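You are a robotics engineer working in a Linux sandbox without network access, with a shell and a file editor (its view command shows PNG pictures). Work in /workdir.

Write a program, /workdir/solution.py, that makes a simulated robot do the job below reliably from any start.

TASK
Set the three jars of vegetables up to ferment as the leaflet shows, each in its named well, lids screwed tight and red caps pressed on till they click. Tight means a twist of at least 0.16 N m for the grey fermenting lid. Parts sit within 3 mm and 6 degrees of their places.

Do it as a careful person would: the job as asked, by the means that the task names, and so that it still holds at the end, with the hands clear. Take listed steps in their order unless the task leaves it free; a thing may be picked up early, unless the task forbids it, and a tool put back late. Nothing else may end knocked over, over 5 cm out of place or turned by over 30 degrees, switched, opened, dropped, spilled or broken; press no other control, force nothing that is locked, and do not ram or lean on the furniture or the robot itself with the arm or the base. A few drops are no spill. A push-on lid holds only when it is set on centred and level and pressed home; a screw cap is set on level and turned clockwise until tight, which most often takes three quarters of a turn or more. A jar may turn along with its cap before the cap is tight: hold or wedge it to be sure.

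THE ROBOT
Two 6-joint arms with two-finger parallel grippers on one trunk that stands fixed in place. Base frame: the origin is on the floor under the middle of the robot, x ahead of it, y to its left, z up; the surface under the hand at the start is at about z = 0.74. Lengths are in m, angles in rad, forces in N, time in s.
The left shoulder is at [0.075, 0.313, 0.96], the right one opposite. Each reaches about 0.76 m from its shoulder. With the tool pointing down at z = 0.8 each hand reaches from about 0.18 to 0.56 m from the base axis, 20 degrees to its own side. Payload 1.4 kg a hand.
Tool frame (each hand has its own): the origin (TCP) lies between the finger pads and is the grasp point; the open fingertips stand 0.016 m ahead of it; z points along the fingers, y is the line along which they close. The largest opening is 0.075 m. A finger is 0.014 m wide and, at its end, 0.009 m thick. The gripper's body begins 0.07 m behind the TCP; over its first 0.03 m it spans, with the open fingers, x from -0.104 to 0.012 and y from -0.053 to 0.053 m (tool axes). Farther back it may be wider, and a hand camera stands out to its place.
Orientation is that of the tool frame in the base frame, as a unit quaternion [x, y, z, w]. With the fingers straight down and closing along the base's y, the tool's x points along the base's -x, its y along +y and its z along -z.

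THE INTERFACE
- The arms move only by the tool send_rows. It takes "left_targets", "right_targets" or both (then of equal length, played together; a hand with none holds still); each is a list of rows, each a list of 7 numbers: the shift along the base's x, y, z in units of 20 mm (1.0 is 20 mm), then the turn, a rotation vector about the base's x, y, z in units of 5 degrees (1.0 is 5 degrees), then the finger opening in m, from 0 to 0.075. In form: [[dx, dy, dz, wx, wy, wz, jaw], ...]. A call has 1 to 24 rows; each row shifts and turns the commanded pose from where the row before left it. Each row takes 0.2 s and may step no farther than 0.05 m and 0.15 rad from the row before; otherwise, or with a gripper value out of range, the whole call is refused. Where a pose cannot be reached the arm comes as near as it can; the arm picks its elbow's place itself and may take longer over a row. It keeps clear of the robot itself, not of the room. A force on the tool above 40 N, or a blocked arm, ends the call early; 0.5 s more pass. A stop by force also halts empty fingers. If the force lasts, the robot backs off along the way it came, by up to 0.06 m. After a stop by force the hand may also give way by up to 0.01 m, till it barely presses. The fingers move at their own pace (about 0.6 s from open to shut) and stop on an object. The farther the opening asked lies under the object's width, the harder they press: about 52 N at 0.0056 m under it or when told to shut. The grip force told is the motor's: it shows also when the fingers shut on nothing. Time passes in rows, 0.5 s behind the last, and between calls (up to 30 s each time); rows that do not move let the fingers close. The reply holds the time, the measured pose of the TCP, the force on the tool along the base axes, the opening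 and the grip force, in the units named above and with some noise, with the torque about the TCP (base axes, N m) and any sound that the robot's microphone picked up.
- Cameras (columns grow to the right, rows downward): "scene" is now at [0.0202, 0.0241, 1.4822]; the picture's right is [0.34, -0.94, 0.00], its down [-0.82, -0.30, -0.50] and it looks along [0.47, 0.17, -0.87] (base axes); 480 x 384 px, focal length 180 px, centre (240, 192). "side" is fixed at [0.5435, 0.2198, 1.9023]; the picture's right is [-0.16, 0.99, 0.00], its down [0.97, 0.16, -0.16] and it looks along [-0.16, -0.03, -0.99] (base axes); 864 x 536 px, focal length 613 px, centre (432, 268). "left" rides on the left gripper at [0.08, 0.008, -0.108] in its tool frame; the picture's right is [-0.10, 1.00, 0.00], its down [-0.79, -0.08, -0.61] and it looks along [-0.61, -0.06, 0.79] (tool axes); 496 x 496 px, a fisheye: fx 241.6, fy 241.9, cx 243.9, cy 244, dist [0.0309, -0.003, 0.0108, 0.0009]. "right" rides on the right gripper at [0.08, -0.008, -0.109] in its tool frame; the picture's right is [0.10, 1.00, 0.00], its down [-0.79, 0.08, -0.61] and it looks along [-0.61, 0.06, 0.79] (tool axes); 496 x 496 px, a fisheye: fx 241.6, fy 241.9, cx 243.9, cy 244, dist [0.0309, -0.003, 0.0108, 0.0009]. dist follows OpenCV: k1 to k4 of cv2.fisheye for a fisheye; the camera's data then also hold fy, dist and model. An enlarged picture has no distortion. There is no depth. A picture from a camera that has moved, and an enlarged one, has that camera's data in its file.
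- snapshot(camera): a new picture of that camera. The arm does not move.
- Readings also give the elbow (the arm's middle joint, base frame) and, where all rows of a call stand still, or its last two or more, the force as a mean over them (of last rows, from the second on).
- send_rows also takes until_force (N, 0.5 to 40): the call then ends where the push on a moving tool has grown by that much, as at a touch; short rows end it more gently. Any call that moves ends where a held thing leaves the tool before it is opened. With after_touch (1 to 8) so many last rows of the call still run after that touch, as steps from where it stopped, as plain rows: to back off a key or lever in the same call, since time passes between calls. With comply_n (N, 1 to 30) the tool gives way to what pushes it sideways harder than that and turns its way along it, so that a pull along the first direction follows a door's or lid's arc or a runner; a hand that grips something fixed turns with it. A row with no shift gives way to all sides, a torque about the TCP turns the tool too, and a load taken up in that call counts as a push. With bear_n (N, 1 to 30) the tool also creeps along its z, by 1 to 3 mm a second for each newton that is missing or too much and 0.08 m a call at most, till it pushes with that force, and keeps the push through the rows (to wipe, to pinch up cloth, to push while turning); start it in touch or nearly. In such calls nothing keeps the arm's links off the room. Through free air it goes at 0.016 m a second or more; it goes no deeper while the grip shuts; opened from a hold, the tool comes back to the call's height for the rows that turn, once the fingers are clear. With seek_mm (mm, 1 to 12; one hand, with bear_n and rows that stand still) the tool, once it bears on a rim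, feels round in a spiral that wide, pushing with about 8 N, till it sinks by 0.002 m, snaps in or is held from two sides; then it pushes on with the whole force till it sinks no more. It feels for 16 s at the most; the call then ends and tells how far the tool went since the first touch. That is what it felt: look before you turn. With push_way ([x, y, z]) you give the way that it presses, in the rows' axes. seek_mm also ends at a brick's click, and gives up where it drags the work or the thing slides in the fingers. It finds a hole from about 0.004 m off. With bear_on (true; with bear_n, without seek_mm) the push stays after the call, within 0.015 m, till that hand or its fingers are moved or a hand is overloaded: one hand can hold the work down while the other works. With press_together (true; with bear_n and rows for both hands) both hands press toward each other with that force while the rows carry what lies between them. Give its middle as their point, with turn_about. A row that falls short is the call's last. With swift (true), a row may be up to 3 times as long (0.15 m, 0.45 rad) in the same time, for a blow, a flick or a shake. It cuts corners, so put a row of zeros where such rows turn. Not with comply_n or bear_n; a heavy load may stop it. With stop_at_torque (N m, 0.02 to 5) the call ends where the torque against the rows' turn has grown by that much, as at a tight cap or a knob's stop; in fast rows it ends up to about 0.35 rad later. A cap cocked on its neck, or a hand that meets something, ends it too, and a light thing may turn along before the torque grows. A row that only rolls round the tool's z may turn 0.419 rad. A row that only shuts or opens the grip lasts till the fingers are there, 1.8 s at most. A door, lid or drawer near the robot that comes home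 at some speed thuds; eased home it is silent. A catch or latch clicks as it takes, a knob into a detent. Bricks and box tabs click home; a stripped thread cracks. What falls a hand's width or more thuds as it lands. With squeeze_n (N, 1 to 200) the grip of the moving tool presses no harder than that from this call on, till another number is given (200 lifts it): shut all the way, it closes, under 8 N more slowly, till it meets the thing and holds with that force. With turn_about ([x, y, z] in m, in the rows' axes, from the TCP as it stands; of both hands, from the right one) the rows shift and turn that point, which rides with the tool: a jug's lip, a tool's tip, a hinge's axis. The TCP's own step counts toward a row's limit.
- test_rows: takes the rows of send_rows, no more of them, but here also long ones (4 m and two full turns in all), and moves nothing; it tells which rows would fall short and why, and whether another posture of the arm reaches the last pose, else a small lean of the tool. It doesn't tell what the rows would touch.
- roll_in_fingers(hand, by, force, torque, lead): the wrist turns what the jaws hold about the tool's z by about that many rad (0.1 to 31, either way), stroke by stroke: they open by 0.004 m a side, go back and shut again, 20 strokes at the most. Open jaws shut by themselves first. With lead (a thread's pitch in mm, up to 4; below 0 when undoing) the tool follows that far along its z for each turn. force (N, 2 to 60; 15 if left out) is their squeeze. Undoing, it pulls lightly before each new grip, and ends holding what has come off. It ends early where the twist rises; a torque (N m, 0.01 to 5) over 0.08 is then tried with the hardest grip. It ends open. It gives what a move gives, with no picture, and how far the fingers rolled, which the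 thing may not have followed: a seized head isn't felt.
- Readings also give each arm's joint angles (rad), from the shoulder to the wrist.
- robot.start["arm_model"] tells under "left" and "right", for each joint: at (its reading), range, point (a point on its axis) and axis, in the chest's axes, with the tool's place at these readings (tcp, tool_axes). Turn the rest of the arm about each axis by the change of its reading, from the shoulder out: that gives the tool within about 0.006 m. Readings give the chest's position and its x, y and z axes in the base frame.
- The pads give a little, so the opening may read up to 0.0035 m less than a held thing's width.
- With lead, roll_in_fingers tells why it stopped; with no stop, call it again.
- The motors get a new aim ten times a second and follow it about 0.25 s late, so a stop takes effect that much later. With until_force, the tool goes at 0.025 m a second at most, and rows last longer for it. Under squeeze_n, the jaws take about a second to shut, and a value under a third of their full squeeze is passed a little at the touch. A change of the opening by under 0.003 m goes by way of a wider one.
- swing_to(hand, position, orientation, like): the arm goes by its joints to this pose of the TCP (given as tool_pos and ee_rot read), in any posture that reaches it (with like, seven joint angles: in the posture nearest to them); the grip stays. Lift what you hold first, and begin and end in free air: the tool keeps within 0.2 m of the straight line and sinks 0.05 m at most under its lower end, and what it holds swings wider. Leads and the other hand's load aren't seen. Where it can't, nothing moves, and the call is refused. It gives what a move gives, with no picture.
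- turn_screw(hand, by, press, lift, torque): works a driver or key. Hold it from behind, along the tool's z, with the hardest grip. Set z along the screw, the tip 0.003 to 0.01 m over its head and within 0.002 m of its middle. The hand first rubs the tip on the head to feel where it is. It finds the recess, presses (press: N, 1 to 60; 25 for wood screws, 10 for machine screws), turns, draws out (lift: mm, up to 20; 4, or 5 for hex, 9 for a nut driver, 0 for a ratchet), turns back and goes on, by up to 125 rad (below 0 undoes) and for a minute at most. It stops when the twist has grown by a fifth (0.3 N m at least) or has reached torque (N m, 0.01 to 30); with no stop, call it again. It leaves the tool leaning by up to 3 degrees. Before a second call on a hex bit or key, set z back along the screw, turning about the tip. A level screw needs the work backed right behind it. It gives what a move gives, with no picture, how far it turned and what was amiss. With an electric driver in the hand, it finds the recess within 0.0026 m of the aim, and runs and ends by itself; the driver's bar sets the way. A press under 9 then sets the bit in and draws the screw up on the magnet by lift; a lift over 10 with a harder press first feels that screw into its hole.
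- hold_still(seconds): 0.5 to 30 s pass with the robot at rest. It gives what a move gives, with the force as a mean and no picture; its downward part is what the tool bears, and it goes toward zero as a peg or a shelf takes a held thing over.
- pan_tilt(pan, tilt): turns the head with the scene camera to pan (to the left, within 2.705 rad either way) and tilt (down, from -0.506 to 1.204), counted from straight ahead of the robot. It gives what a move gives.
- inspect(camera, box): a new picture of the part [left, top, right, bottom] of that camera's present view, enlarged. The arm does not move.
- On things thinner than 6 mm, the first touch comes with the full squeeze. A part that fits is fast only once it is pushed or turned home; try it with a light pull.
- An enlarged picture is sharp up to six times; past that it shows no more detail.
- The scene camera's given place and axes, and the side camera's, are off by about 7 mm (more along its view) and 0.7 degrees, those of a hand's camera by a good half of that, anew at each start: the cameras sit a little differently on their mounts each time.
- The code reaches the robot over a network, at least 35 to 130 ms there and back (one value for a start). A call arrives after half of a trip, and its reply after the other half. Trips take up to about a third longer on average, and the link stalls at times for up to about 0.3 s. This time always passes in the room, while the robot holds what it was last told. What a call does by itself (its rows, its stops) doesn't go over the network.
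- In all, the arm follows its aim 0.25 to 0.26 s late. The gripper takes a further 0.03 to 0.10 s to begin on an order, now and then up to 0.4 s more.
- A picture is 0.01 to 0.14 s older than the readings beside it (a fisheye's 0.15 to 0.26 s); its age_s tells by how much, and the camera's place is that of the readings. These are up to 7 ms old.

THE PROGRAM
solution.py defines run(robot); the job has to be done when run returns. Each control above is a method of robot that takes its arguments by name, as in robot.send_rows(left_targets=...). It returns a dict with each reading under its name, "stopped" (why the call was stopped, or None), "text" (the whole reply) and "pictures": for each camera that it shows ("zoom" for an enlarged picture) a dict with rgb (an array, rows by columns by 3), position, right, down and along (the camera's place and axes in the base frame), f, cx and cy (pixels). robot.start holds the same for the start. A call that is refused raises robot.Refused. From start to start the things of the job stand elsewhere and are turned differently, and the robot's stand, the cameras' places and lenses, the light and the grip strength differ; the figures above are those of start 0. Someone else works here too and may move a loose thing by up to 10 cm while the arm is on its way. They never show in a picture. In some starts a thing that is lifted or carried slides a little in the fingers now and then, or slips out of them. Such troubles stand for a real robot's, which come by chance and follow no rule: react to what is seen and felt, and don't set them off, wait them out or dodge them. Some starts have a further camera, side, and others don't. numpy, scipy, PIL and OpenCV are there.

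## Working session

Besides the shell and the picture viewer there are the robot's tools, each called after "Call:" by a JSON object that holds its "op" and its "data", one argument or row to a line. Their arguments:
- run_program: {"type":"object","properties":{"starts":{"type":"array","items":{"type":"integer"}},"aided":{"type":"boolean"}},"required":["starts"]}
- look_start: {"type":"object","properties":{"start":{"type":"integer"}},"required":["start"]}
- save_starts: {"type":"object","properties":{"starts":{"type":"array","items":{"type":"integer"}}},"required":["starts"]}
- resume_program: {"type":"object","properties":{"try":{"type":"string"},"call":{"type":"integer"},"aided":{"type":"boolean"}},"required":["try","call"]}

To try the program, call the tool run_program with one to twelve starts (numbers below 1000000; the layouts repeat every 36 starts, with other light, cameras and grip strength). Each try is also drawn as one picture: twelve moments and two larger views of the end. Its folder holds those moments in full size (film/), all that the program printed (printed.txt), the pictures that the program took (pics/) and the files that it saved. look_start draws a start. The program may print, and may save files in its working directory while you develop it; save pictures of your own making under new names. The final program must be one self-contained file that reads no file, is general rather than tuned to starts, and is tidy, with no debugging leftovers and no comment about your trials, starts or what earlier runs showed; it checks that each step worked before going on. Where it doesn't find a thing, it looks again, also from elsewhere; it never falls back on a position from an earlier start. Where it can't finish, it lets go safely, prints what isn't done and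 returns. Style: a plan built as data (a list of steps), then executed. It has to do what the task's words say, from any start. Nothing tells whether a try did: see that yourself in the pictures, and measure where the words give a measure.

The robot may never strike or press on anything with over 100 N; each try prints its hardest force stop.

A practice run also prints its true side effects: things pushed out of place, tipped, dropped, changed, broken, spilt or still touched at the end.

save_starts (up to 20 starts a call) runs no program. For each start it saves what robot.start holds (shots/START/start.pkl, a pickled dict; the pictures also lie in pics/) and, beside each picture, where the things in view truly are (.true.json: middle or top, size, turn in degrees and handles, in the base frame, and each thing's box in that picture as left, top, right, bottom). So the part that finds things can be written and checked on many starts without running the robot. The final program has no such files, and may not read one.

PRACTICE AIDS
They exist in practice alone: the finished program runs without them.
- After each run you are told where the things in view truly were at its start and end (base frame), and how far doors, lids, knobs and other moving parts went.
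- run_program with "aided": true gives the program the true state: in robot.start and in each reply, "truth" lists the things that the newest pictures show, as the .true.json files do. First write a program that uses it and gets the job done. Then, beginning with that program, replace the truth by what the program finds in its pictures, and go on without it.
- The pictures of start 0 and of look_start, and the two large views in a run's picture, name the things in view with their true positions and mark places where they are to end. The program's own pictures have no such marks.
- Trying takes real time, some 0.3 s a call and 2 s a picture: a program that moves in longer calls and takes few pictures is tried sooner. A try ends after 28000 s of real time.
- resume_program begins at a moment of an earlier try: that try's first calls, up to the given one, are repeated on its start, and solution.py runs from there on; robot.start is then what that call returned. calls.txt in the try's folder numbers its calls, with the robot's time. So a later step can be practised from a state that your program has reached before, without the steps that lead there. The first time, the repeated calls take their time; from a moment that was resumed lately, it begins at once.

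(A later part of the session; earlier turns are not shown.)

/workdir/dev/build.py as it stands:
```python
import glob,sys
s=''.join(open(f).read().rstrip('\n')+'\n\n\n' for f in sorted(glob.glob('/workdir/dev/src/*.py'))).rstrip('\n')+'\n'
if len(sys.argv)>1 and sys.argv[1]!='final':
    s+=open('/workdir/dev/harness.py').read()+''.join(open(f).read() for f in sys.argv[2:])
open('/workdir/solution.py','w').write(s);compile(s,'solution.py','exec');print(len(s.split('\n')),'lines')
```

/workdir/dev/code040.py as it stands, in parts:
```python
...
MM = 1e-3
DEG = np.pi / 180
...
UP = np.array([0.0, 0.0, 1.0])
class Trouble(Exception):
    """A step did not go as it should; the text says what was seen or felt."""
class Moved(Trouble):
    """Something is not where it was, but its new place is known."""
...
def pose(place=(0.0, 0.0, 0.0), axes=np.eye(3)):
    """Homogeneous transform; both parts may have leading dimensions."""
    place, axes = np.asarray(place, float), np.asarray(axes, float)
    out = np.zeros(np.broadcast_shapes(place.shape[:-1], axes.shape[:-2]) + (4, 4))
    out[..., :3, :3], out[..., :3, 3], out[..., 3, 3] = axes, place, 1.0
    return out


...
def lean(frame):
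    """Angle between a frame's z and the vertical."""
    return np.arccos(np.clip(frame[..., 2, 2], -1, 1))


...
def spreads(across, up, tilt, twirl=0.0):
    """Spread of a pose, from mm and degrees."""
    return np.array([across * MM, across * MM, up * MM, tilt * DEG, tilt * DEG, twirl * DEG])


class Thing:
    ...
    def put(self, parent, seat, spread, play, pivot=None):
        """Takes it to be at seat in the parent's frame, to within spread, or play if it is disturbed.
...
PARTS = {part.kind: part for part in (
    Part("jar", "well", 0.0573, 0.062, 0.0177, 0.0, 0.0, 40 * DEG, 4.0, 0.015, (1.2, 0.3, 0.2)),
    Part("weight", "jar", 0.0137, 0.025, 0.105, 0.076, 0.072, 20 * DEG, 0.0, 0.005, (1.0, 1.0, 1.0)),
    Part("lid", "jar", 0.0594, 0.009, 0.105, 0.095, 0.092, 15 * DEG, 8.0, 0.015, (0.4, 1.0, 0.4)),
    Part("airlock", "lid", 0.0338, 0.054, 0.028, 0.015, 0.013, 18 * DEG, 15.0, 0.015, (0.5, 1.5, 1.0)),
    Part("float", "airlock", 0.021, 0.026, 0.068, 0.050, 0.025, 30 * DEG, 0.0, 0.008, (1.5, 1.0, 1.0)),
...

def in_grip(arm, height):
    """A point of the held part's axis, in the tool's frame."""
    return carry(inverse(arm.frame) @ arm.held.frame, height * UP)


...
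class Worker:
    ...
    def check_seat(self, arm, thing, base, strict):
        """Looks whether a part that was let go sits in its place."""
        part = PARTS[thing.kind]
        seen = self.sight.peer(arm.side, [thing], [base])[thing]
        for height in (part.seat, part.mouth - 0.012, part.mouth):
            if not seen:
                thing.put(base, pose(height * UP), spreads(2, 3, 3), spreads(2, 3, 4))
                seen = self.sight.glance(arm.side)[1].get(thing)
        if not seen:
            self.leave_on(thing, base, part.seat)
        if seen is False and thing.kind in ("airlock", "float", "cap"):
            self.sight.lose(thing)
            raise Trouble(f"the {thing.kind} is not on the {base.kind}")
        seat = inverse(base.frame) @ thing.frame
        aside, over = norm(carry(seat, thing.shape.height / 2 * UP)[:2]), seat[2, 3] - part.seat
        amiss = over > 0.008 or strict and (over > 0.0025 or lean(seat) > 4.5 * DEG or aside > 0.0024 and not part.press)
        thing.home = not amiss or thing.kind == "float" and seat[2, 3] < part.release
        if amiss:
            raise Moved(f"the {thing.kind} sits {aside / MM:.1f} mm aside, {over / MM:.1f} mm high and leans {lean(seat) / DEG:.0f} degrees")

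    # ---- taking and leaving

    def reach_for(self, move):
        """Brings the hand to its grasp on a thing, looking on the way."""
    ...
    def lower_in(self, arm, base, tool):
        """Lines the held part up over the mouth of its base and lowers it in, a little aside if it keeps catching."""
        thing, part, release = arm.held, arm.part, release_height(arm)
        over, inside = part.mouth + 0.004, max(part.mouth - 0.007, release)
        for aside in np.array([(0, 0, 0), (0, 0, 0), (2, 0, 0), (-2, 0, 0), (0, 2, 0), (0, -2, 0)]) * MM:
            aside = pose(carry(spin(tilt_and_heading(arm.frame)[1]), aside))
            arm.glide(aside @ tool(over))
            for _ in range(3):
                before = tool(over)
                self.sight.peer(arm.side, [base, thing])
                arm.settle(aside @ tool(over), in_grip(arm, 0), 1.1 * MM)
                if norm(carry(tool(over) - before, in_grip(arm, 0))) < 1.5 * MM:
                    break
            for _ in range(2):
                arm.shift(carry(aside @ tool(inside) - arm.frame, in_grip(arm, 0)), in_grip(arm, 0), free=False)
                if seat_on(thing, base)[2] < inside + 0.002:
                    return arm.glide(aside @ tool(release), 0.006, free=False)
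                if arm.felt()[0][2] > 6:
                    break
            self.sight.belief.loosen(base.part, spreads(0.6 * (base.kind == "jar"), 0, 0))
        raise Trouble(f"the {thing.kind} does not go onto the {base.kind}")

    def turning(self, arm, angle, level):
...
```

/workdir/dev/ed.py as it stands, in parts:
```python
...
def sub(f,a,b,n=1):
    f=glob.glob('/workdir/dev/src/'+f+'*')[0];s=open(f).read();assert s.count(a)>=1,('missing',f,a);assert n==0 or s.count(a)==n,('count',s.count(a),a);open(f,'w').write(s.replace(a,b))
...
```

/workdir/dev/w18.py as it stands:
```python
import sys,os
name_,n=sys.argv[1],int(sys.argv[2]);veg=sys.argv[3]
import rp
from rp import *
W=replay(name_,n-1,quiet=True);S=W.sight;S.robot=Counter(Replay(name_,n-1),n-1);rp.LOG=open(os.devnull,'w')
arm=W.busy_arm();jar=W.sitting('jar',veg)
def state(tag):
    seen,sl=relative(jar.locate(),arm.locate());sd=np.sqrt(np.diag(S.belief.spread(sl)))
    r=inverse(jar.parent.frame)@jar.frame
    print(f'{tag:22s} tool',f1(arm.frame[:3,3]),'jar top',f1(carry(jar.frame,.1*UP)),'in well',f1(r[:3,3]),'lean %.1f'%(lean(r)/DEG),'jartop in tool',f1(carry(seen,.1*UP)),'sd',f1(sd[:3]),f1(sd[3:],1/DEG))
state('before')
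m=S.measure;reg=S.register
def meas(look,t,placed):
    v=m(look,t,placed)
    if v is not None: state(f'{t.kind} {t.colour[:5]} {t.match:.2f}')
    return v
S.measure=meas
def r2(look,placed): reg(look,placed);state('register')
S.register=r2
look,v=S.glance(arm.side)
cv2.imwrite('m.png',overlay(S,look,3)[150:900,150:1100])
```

View /workdir/dev/m.png

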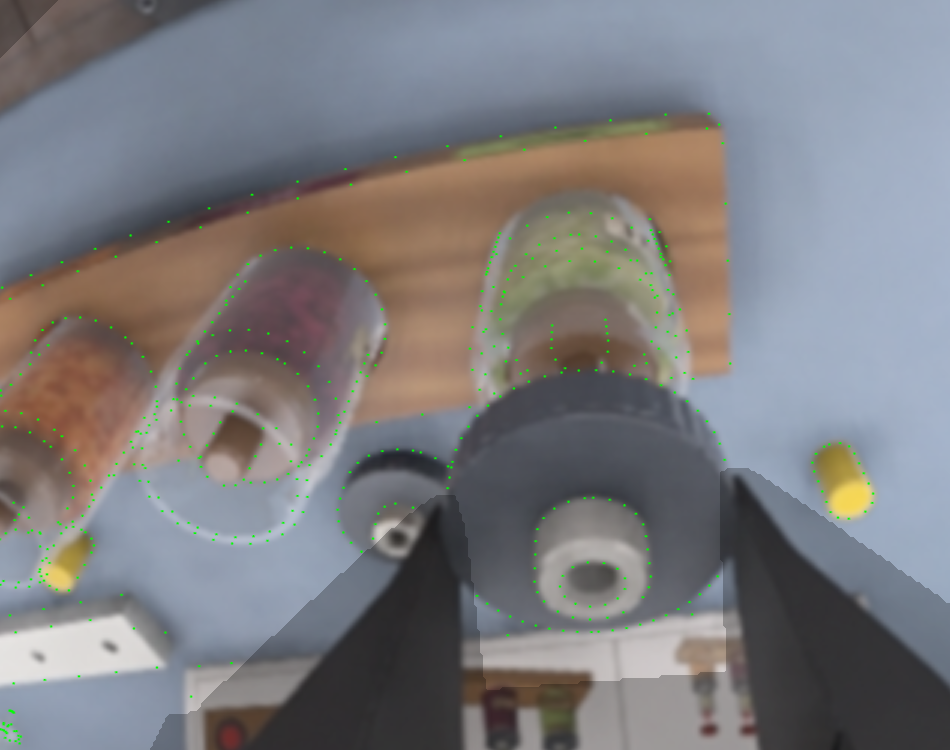

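```bash
cd /workdir/dev; sed -n 1,100p src/60_planner.py; cat ed.py; cat src/50_arm.py
```

```text
# ---------------------------------------------------------------------------- planning

# Balls (x, y, z, radius) in mm that fill out a finger, and the rest of the hand with its camera.
FINGER_BALLS = ((3, 3.5, 12.5, 3.5), (-3, 3.5, 12.5, 3.5), (2.5, 4, 3, 4), (-6, 4, 3, 4), (-14, 4, 3, 4), (2, 4.5, -9, 4.5),
                (-11, 4.5, -9, 4.5), (-24, 4.5, -9, 4.5), (0, 7, -22, 7), (-19, 7, -22, 7), (-39, 6, -22, 6), (-3, 10, -36, 10),
                (-25, 10, -36, 10), (-47, 9, -36, 9), (-68, 7, -36, 7), (-7, 15, -52, 15), (-35, 15, -52, 15),
                (-64, 14, -54, 14), (-93, 12, -56, 12))
HAND_BALLS = (*((x, y, -74, 18) for x in (-88, -60, -32, -5) for y in (-38, -13, 13, 38)), (-44, 0, -110, 31), (-44, 0, -140, 31),
              (-44, 0, -175, 36), (5, 0, -122, 14), (30, 0, -122, 12), (55, 0, -122, 12), (83, 0, -123, 18))


def hand_balls(opening):
    """Centres and radii of the balls that fill out a hand, in its tool frame."""
    fingers, rest = np.array(FINGER_BALLS), np.array(HAND_BALLS) * MM
    centres = np.r_[on_finger(fingers[:, :3], opening, 1), on_finger(fingers[:, :3], opening, -1), rest[:, :3]]
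    return centres, np.r_[np.tile(fingers[:, 3] * MM, 2), rest[:, 3]]


def room_from_robot(side, points):
    """Distance from points to the shelf that carries the arms and to the foot of this arm."""
    x, y, z = np.moveaxis(points, -1, 0)
    shelf = np.stack([x - 0.172, abs(y) - 0.44, abs(z - 0.849) - 0.019], -1)
    foot = np.stack([np.hypot(x - ARM_FOOT[side][0], y - ARM_FOOT[side][1]) - 0.068, abs(z - 0.96) - 0.1], -1)
    return np.minimum(*(norm(over.clip(0), axis=-1) + over.max(-1).clip(None, 0) for over in (shelf, foot)))


@dataclass(frozen=True)
class Part:
    """How one kind of part is held and where it goes; heights are in the frame of what it goes onto."""
    kind: str
    onto: str
    width: float          # between the fingers
    grasp: float          # height of the grasp point on the part
    mouth: float          # where its foot first meets what it goes onto
    release: float        # where its foot is when it is pressed or let go
    seat: float           # where its foot ends up
    leeway: float         # how freely the hand may lean while it fits the part
    press: float          # force that seats it; none if it is let go just over its place
    wider: float          # how far the fingers open to let it go
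    play: tuple           # how closely it then sits: across and up in mm, tilt in degrees
    slack: float = 0.02   # how much wider than the part the fingers come in
    short: float = 0.0    # how far the grasp point stays short of the part's axis
    low: bool = False     # whether it is held by its foot, for the other hand to take it over
    drags: bool = False   # whether it is not held at all, but drawn along under the shut fingertips
    endwise: bool = False  # whether the hand comes at it along the fingers, not from above
    askew: tuple = (0,)   # degrees by which the pads may meet it aslant, turning it as they shut
    rolls: tuple = (0, 14, -14)                # degrees that the hand may come round a part that lies
    tilts: tuple = tuple(range(-60, 81, 5))    # degrees between the fingers and its axis

    @property
    def opening(self):
        return 0.0 if self.drags else min(self.width + self.slack, WIDE_OPEN)

    @property
    def hover(self):
        """How far over its grasp the open hand is clear of the part."""
        return np.clip(SHAPES[self.kind].height - self.grasp, 0.016, 0.031 if self.low or self.endwise else None) + 0.024

    def backed(self, tool, distance):
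        """A grasping pose, drawn back the way that the hand comes."""
        return tool @ raised(np.eye(4), -distance) if self.endwise else raised(tool, distance)

    def held_at(self, heading, tilt, askew=0.0):
        """The tool's pose in the frame of the part that it holds."""
        axes = turn(np.multiply.outer(askew, [1, 0, 0])) @ pointing(0.0, tilt)
        return spin(heading) @ pose([-self.short, 0, self.grasp], axes) @ pose(-GRASP_POINT)


PARTS = {part.kind: part for part in (
    Part("jar", "well", 0.0573, 0.062, 0.0177, 0.0, 0.0, 40 * DEG, 4.0, 0.015, (1.2, 0.3, 0.2)),
    Part("weight", "jar", 0.0137, 0.025, 0.105, 0.076, 0.072, 20 * DEG, 0.0, 0.005, (1.0, 1.0, 1.0)),
    Part("lid", "jar", 0.0594, 0.009, 0.105, 0.095, 0.092, 15 * DEG, 8.0, 0.015, (0.4, 1.0, 0.4)),
    Part("airlock", "lid", 0.0338, 0.054, 0.028, 0.015, 0.013, 18 * DEG, 15.0, 0.015, (0.5, 1.5, 1.0)),
    Part("float", "airlock", 0.021, 0.026, 0.068, 0.050, 0.025, 30 * DEG, 0.0, 0.008, (1.5, 1.0, 1.0)),
    Part("cap", "airlock", 0.0408, 0.0085, 0.068, 0.061, 0.059, 20 * DEG, 20.0, 0.015, (0.5, 1.5, 1.0)))}
# At the end of its reach, the arm takes a part high up and with the very tips, just to bring it nearer.
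FAR_GRIPS = [replace(PARTS[kind], **{"short": 0.005, "tilts": tuple(np.arange(40, 81, 1.5)), **grip}) for kind, grip in (
    ("jar", {"grasp": 0.078}), ("weight", {}), ("lid", {"width": 0.022, "grasp": 0.024}), ("float", {}), ("cap", {}),
    ("airlock", {"grasp": 0.067, "short": 0.006, "tilts": tuple(np.arange(50, 76, 0.75))}),
    ("airlock", {"grasp": 0.052, "short": -0.005, "slack": 0.03, "askew": (36, -36)}))]
# If the part lies, the arm takes it by the nearer end.
FOOT_FIRST, TOP_FIRST = tuple(range(110, 161, 3)), tuple(range(-70, -19, 3))
END_GRIPS = [replace(PARTS[kind], **{"endwise": True, "slack": 0.05, "askew": (0, 15, -15, 30, -30), **grip}) for kind, grip in (
    ("airlock", {"tilts": FOOT_FIRST, "grasp": 0.005, "width": 0.008, "slack": 0.015, "rolls": tuple(range(-48, 49, 12))}),
    ("airlock", {"tilts": TOP_FIRST, "grasp": 0.058}),
    ("float", {"tilts": FOOT_FIRST, "grasp": 0.012}), ("float", {"tilts": TOP_FIRST, "grasp": 0.018}))]
# Beyond that, it presses on a low part this far short of its axis and this high, and draws it along.
DRAG_POINTS = {"weight": (0.013, 0.0113), "lid": (0.021, 0.0153), "float": (0.0, 0.03), "cap": (0.011, 0.012)}
DRAG_PRESS = 3.0
LOW_GRIPS = {kind: replace(PARTS[kind], low=True, slack=0.013, tilts=(*range(-175, -69, 7), *range(70, 176, 7)), **grip)
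             for kind, grip in (("jar", {"grasp": 0.03}), ("weight", {"width": 0.041, "grasp": 0.005}), ("lid", {"grasp": 0.007}),
                                ("airlock", {"grasp": 0.028}), ("float", {"grasp": 0.007}), ("cap", {"grasp": 0.0035}))}
HAND = Shape(0.0, bodies=((45, -30, 17), (112, -215, -30)))
STANDOFF = 0.09        # from where a hand reaches for what the other one holds
THREAD_PITCH, TURN_STEP = 0.003, 0.09
TIGHT_TWIST = 0.3      # as read, with the wrist's own friction in it
WEDGING_PRESS = 30.0   # keeps a jar from turning with its lid
BEST_TILT = 14 * DEG


import glob
def sub(f,a,b,n=1):
    f=glob.glob('/workdir/dev/src/'+f+'*')[0];s=open(f).read();assert s.count(a)>=1,('missing',f,a);assert n==0 or s.count(a)==n,('count',s.count(a),a);open(f,'w').write(s.replace(a,b))
def cut(f,a,b,new):
    """replace from the start of a up to the start of b"""
    f=glob.glob('/workdir/dev/src/'+f+'*')[0];s=open(f).read();assert s.count(a)==1,('count',s.count(a),a);i=s.index(a);j=s.index(b,i+1) if b else len(s);open(f,'w').write(s[:i]+new+s[j:])
# ---------------------------------------------------------------------------- moving

WIDE_OPEN = 0.075
GRASP_POINT = np.array([0.0, 0.0, 0.011])


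class Arm(ArmModel):
    """Drives one arm, leading each joint by as much as friction and weight hold it back."""

    FRICTION = np.array([0.07, 0.25, 0.1, 0.45, 0.45, 0.45]) * DEG
    STIFFNESS = np.array([300.0, 290.0, 290.0, 12.0, 12.0, 8.0])
    SAG_CHANGE = np.r_[np.array([0.08, 0.15, 0.15, 0.3, 0.25, 0.2]) * DEG, spreads(0.7, 0.7, 0.04, 0.04)]
    AFTER_STOP = np.r_[np.zeros(6), spreads(8, 8, 3, 3)]    # how ill the commanded pose is known then
    JITTER = 0.8 * MM

    def __init__(self, robot, belief, side):
        super().__init__(belief, side, robot.start)
        self.robot, self.reply = robot, robot.start
        self.aim = self.read_tool(robot.start)
        self.sag, self.sag_cov = np.zeros(12), 4 * np.diag(self.SAG_CHANGE ** 2)
        self.jaw, self.held, self.part = WIDE_OPEN, None, None
        self.aim_lost = self.parked = self.clicked = False

    def send(self, aims, press=0.0):
        """Sends the commanded pose through these poses, which press so hard."""
        for first in range(0, len(aims), 24):
            poses = np.concatenate([[self.aim], aims[first:first + 24]])
            turns = rotvec_of(poses[1:, :3, :3] @ np.swapaxes(poses[:-1, :3, :3], 1, 2))
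            rows = np.c_[np.diff(poses[:, :3, 3], axis=0) / 0.02, turns / (5 * DEG), np.full(len(turns), self.jaw)]
            self.reply = self.robot.send_rows(**{self.side + "_targets": rows.round(7).tolist()})
            self.aim, self.opening = poses[-1], self.reply[self.side + "_grip_width"]
            self.follow(self.read_tool(self.reply))
            self.clicked |= any(sound in self.reply["text"].lower() for sound in ("click", "snap"))
            if self.reply["stopped"] or "out of reach" in self.reply["text"]:
                strain = self.straining(self.joints, 0.0 if self.reply["stopped"] else press)
                self.aim, self.aim_lost = self.aim_for(self.joints + strain), True
                raise Hindered(f"the {self.side} arm was stopped: {self.reply['stopped'] or 'out of reach'}")

    def aim_for(self, joints):
        """The pose to command for these joints: they sag, and the tool as a whole stays a little off."""
        joints = np.clip(joints + self.sag[:6], JOINT_LOW - JOINT_SPARE, JOINT_HIGH + JOINT_SPARE)
        return pose(self.sag[6:9]) @ chain(self.side, joints)[2] @ pose(axes=turn(self.sag[9:]))

    def grip(self, jaw):
        self.jaw = float(jaw)
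        self.send([self.aim])
        self.sag_cov += np.diag(self.SAG_CHANGE ** 2) / 2

    def slopes(self, joints, point):
        """How a point of the tool moves, and the tool turns, with each joint: (..., joint, 6)."""
        points, axes, tool = chain(self.side, joints)
        return np.concatenate([np.cross(axes, (tool @ [*point, 1])[..., None, :3] - points), axes], -1)

    def straining(self, joints, press):
        """How far the joints must be led for the hand to press straight down with this force."""
        return -np.asarray(press)[..., None] * self.slopes(joints + self.bent(joints), GRASP_POINT)[..., 2] / self.STIFFNESS

    def paced(self, corners, pace):
        """Joints row by row along these corners, starting and ending gently."""
        corners = np.array([self.joints, *corners])
        fine = np.concatenate([np.linspace(a, b, 12, endpoint=False) for a, b in zip(corners, corners[1:])] + [corners[-1:]])
        shifts = norm(np.diff(chain(self.side, fine)[2][:, :3, 3], axis=0), axis=1)
        rows = np.r_[0, np.cumsum(np.maximum(shifts / pace, abs(np.diff(fine, axis=0)).sum(1) / min(5 * pace, 0.13)))]
        count = int(np.ceil(rows[-1] + 1.5))
        weights = np.minimum(np.minimum(0.45 * np.arange(1, count + 1), 0.25 * np.arange(count, 0, -1) ** 1.3), 1.0)
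        while weights.sum() < rows[-1]:
            weights = np.insert(weights, len(weights) // 2, 1.0)
        marks = np.cumsum(weights) / weights.sum() * rows[-1]
        return np.stack([np.interp(marks, rows, column) for column in fine.T], 1)

    def drive(self, path, free=True, press=0.0):
        """Plays joints row by row, pressing straight down with this force (one, or one for each row).

        In free air, what is left over corrects the later commands.
        """
        path = np.clip(path, JOINT_LOW - JOINT_SPARE / 2, JOINT_HIGH + JOINT_SPARE / 2)
        start, resting, sense, commands = self.joints, self.joints, np.zeros(6), []
        for joints in path:
            ahead = joints - resting
            moves = (abs(ahead) > 0.25 * self.FRICTION) | (ahead * sense > 1e-5)
            sense, resting = np.where(moves, np.sign(ahead), sense), np.where(moves, joints, resting)
            commands.append(resting + self.FRICTION * sense)
        commands = np.array(commands) + self.straining(path, press)
        aimed = solve_joints(self.side, pose(-self.sag[6:9]) @ self.aim @ pose(axes=turn(-self.sag[9:]))) - self.sag[:6]
        ramp = np.linspace(aimed, commands[0], int(abs(commands[0] - aimed).sum() / 0.14) + 2)[1:]
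        self.parked = False
        self.send(self.aim_for(np.r_[ramp, commands[1:], commands[-1:]]), np.mean(press))
        if free and norm((chain(self.side, path[-1])[2] - chain(self.side, self.joints)[2])[:3, 3]) > 0.02 + 0.03 * self.aim_lost:
            if norm(self.felt()[0]) < 10:
                self.aim, self.aim_lost = self.aim_for(self.joints), True
            raise Hindered(f"the {self.side} arm did not get where it should")
        if free and self.aim_lost:
            self.aim, self.aim_lost = self.aim_for(self.joints + self.FRICTION * sense), False
            self.sag_cov += np.diag(self.AFTER_STOP ** 2)
        elif free:
            self.learn_sag(resting - self.joints, sense != 0, norm(resting - start))

    def learn_sag(self, miss, moved, way):
        per_shift, per_turn = np.split(np.linalg.pinv(self.slopes(self.joints, np.zeros(3)).T), 2, axis=1)
        slopes = np.c_[np.eye(6), per_shift, per_turn @ self.aim[:3, :3]]
        noise = per_shift @ per_shift.T * self.JITTER ** 2 + np.diag((0.4 * self.FRICTION + ~moved) ** 2)
        self.sag_cov += np.diag(self.SAG_CHANGE ** 2) * min(0.03 + way, 1.0)
        gain = self.sag_cov @ slopes.T @ np.linalg.inv(slopes @ self.sag_cov @ slopes.T + noise)
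        self.sag += gain @ miss.clip(-0.03, 0.03)
        self.sag_cov -= gain @ slopes @ self.sag_cov

    def travel(self, corners, pace=0.04):
        self.drive(self.paced(corners, pace))

    def line_to(self, tool):
        """Joints along the straight way to a true tool pose."""
        here = self.frame
        shares = np.linspace(0, 1, 5)[1:, None]
        axes = turn(shares * rotvec_of(tool[:3, :3] @ here[:3, :3].T)) @ here[:3, :3]
        corners = self.joints_for(pose(here[:3, 3] + shares * (tool - here)[:3, 3], axes))
        if joint_room(corners).min() < -0.08:
            raise Hindered(f"the {self.side} arm does not reach")
        return corners

    def glide(self, tool, pace=0.012, free=True):
        """Moves straight to a true tool pose."""
        self.drive(self.paced(self.line_to(tool), pace), free)

    def rise(self, height):
        """Lifts the hand straight up, as far as it reaches."""
        tools = raised(self.frame, np.linspace(height, 0, 8, endpoint=False))
        able = joint_room(self.joints_for(tools)) > -0.03
        if able.any():
            self.glide(tools[able.argmax()])

    def shift(self, way, point, free=True):
        """Shifts a point of the tool a little with the stiff joints alone; the wrist stays put."""
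        slopes = self.slopes(self.joints + self.bent(self.joints), point)[:3, :3]
        step = np.linalg.solve(slopes @ slopes.T + 0.015 ** 2 * np.eye(3), slopes @ way)
        shares = np.linspace(0, 1, int(norm(way) / 0.004) + 2)[1:, None]
        self.drive(self.joints + shares * np.r_[step, 0, 0, 0], free)

    def settle(self, tool, point, within):
        """Corrects until a point of the tool is where this pose would have it; gives what is left."""
        if norm(rotvec_of(tool[:3, :3] @ self.frame[:3, :3].T)) > 1.2 * DEG:
            self.glide(tool)
        for _ in range(3):
            miss = carry(tool - self.frame, point)
            if norm(miss * [1, 1, 0.6]) < within:
                break
            self.shift(miss, point)
        return norm(carry(tool - self.frame, point))

    def bear(self, force, joints):
        """Presses straight down from these joints, at which the hand just touches."""
        self.drive([joints] * 3, False, np.linspace(force / 2, force, 3))

    def rest(self):
        """Takes the strain off a hand whose load touches something."""
        for _ in range(3):
            self.drive([self.joints], False)
            if norm(self.felt()[0]) < 6:
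                break

    def felt(self):
        """The force on the tool and the torque about its grasp point."""
        force = np.array(self.reply[self.side + "_wrist_force"])
        return force, self.reply[self.side + "_torque"] - np.cross(self.frame[:3, :3] @ GRASP_POINT, force)

    def doubt(self, joints, thing):
        """How far off the tool may be at these joints, against a thing."""
        return np.sqrt(np.trace(self.belief.spread(relative(self.locate(joints), thing.locate())[1][:3])))
```

```bash
cd /workdir/runs; grep -h '^END' 034_*/log.txt 039_*/log.txt 040_*/log.txt | python3 -c "
import sys,re,numpy as np
D={}
for l in sys.stdin:
    for k,v in re.findall(r'(\w+) est\[([^\]]*)\]',l): D.setdefault(k,[]).append([float(x) for x in v.split()])
for k,v in D.items():
    v=np.array(v);a=np.hypot(v[:,0],v[:,1]);print(k,len(v),'aside pct',np.percentile(a,[50,90,97,100]).round(1),'over',np.percentile(v[:,2],[0,3,10,50,90,97,100]).round(1))
"
```

```text
jar 102 aside pct [1.7 2.3 2.5 3.2] over [0.4 0.5 0.5 0.7 0.9 1.5 3. ]
weight 102 aside pct [0.8 1.4 1.5 6.1] over [-3.8 -2.3 -0.7 -0.1  0.5  0.7 10.6]
lid 102 aside pct [0.2 0.3 0.4 7. ] over [-2.4 -1.  -0.6 -0.4 -0.2 -0.1  0.1]
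airlock 102 aside pct [0.2 0.4 0.4 2. ] over [-1.5 -0.7 -0.6 -0.3 -0.  -0.   0.9]
float 102 aside pct [1.  1.7 2.1 2.3] over [-6.6 -0.1  0.   0.3  0.5  0.7  0.7]
cap 102 aside pct [0.2 0.4 0.5 0.7] over [-0.9 -0.4 -0.2  0.2  0.6  0.7  0.8]
```

```bash
cd /workdir/dev; cat > /tmp/e.py <<'E'
from ed import *
sub('70','''        thing.home = not amiss or thing.kind == "float" and seat[2, 3] < part.release
        if amiss:
            raise Moved(f"the {thing.kind} sits {aside / MM:.1f} mm aside, {over / MM:.1f} mm high and leans {lean(seat) / DEG:.0f} degrees")
''','''        thing.home = not amiss or thing.kind == "float" and seat[2, 3] < part.release
        if amiss:
            raise Moved(f"the {thing.kind} sits {aside / MM:.1f} mm aside, {over / MM:.1f} mm high and leans {lean(seat) / DEG:.0f} degrees")
        thing.play = spreads(*part.play)
        if over < -0.002:
            distrust_measures(thing)
''')
sub('70','''        raise Trouble(f"the {thing.kind} does not go onto the {base.kind}")
''','''        if base.home:
            distrust_measures(base)
        raise Trouble(f"the {thing.kind} does not go onto the {base.kind}")
''')
sub('70','''def in_grip(arm, height):''','''def distrust_measures(thing):
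    """Of a part that is in its place, believes no more than that it is there."""
    thing.put(thing.parent, pose(PARTS[thing.kind].seat * UP), thing.play, thing.play)
    thing.home = True


def in_grip(arm, height):''')
E
PYTHONPATH=.:$PYTHONPATH python /tmp/e.py
sed -i 's/^state(.before.)/if os.environ.get("T"):\n    for t in S.things:\n        if t.home: t.play=spreads(*PARTS[t.kind].play)\nstate("before")/' w18.py
T=1 CODE=code040.py python w18.py 040_start398 239 kraut 2>&1 | tail -6; grep -n "home" src/*.py
```

```text
jar kraut 0.51         tool [317.0 283.2 900.0] jar top [316.1 282.9 850.4] in well [-0.5 -1.2 0.6] lean 0.2 jartop in tool [9.4 -0.5 48.6] sd [0.6 0.6 0.6] [0.2 0.2 0.3]
jar beet 0.74          tool [317.1 283.4 899.9] jar top [316.1 282.9 850.4] in well [-0.5 -1.2 0.6] lean 0.2 jartop in tool [9.4 -0.7 48.6] sd [0.6 0.5 0.5] [0.2 0.2 0.3]
well kraut 0.87        tool [317.2 283.4 899.8] jar top [316.1 282.9 850.4] in well [-0.5 -1.2 0.6] lean 0.2 jartop in tool [9.5 -0.7 48.5] sd [0.6 0.5 0.5] [0.2 0.2 0.3]
well beet 0.85         tool [317.2 283.4 899.8] jar top [316.1 282.9 850.4] in well [-0.5 -1.2 0.6] lean 0.2 jartop in tool [9.5 -0.6 48.5] sd [0.6 0.5 0.5] [0.2 0.2 0.3]
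jar carro 0.56         tool [317.2 283.4 899.8] jar top [316.1 282.9 850.4] in well [-0.5 -1.2 0.6] lean 0.2 jartop in tool [9.5 -0.6 48.5] sd [0.6 0.5 0.5] [0.2 0.2 0.3]
well carro 0.62        tool [317.2 283.4 899.8] jar top [316.1 282.9 850.4] in well [-0.5 -1.2 0.6] lean 0.2 jartop in tool [9.5 -0.6 48.5] sd [0.6 0.5 0.5] [0.2 0.2 0.3]
src/30_belief.py:67:        self.known, self.home, self.play = False, False, np.zeros(6)
src/30_belief.py:76:        self.parent, self.known, self.home, self.play = parent, True, False, play
src/40_sight.py:72:        thing.last_seen, thing.known, thing.parent, thing.home, thing.strayed = thing.middle, False, None, False, True
src/60_planner.py:112:    """One carrying of a part: by which arm, held how, and to which pose on the table, if not home."""
src/70_job.py:47:    thing.home = True
src/70_job.py:225:        thing.home = not amiss or thing.kind == "float" and seat[2, 3] < part.release
src/70_job.py:410:        if base.home:
src/70_job.py:459:    def drive_home(self, arm, base, tool):
src/70_job.py:480:            raise Trouble(f"the {thing.kind} does not go home")
src/70_job.py:529:        self.drive_home(arm, base, tool)
src/70_job.py:531:        thing.home = thing.kind == "float"
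src/70_job.py:536:            thing.home = False
src/70_job.py:577:        return bool(thing and thing.home)
```

```bash
cd /workdir/dev; python build.py dev; cp ../solution.py code041.py; cp -r src src_041
```

```text
2681 lines
```

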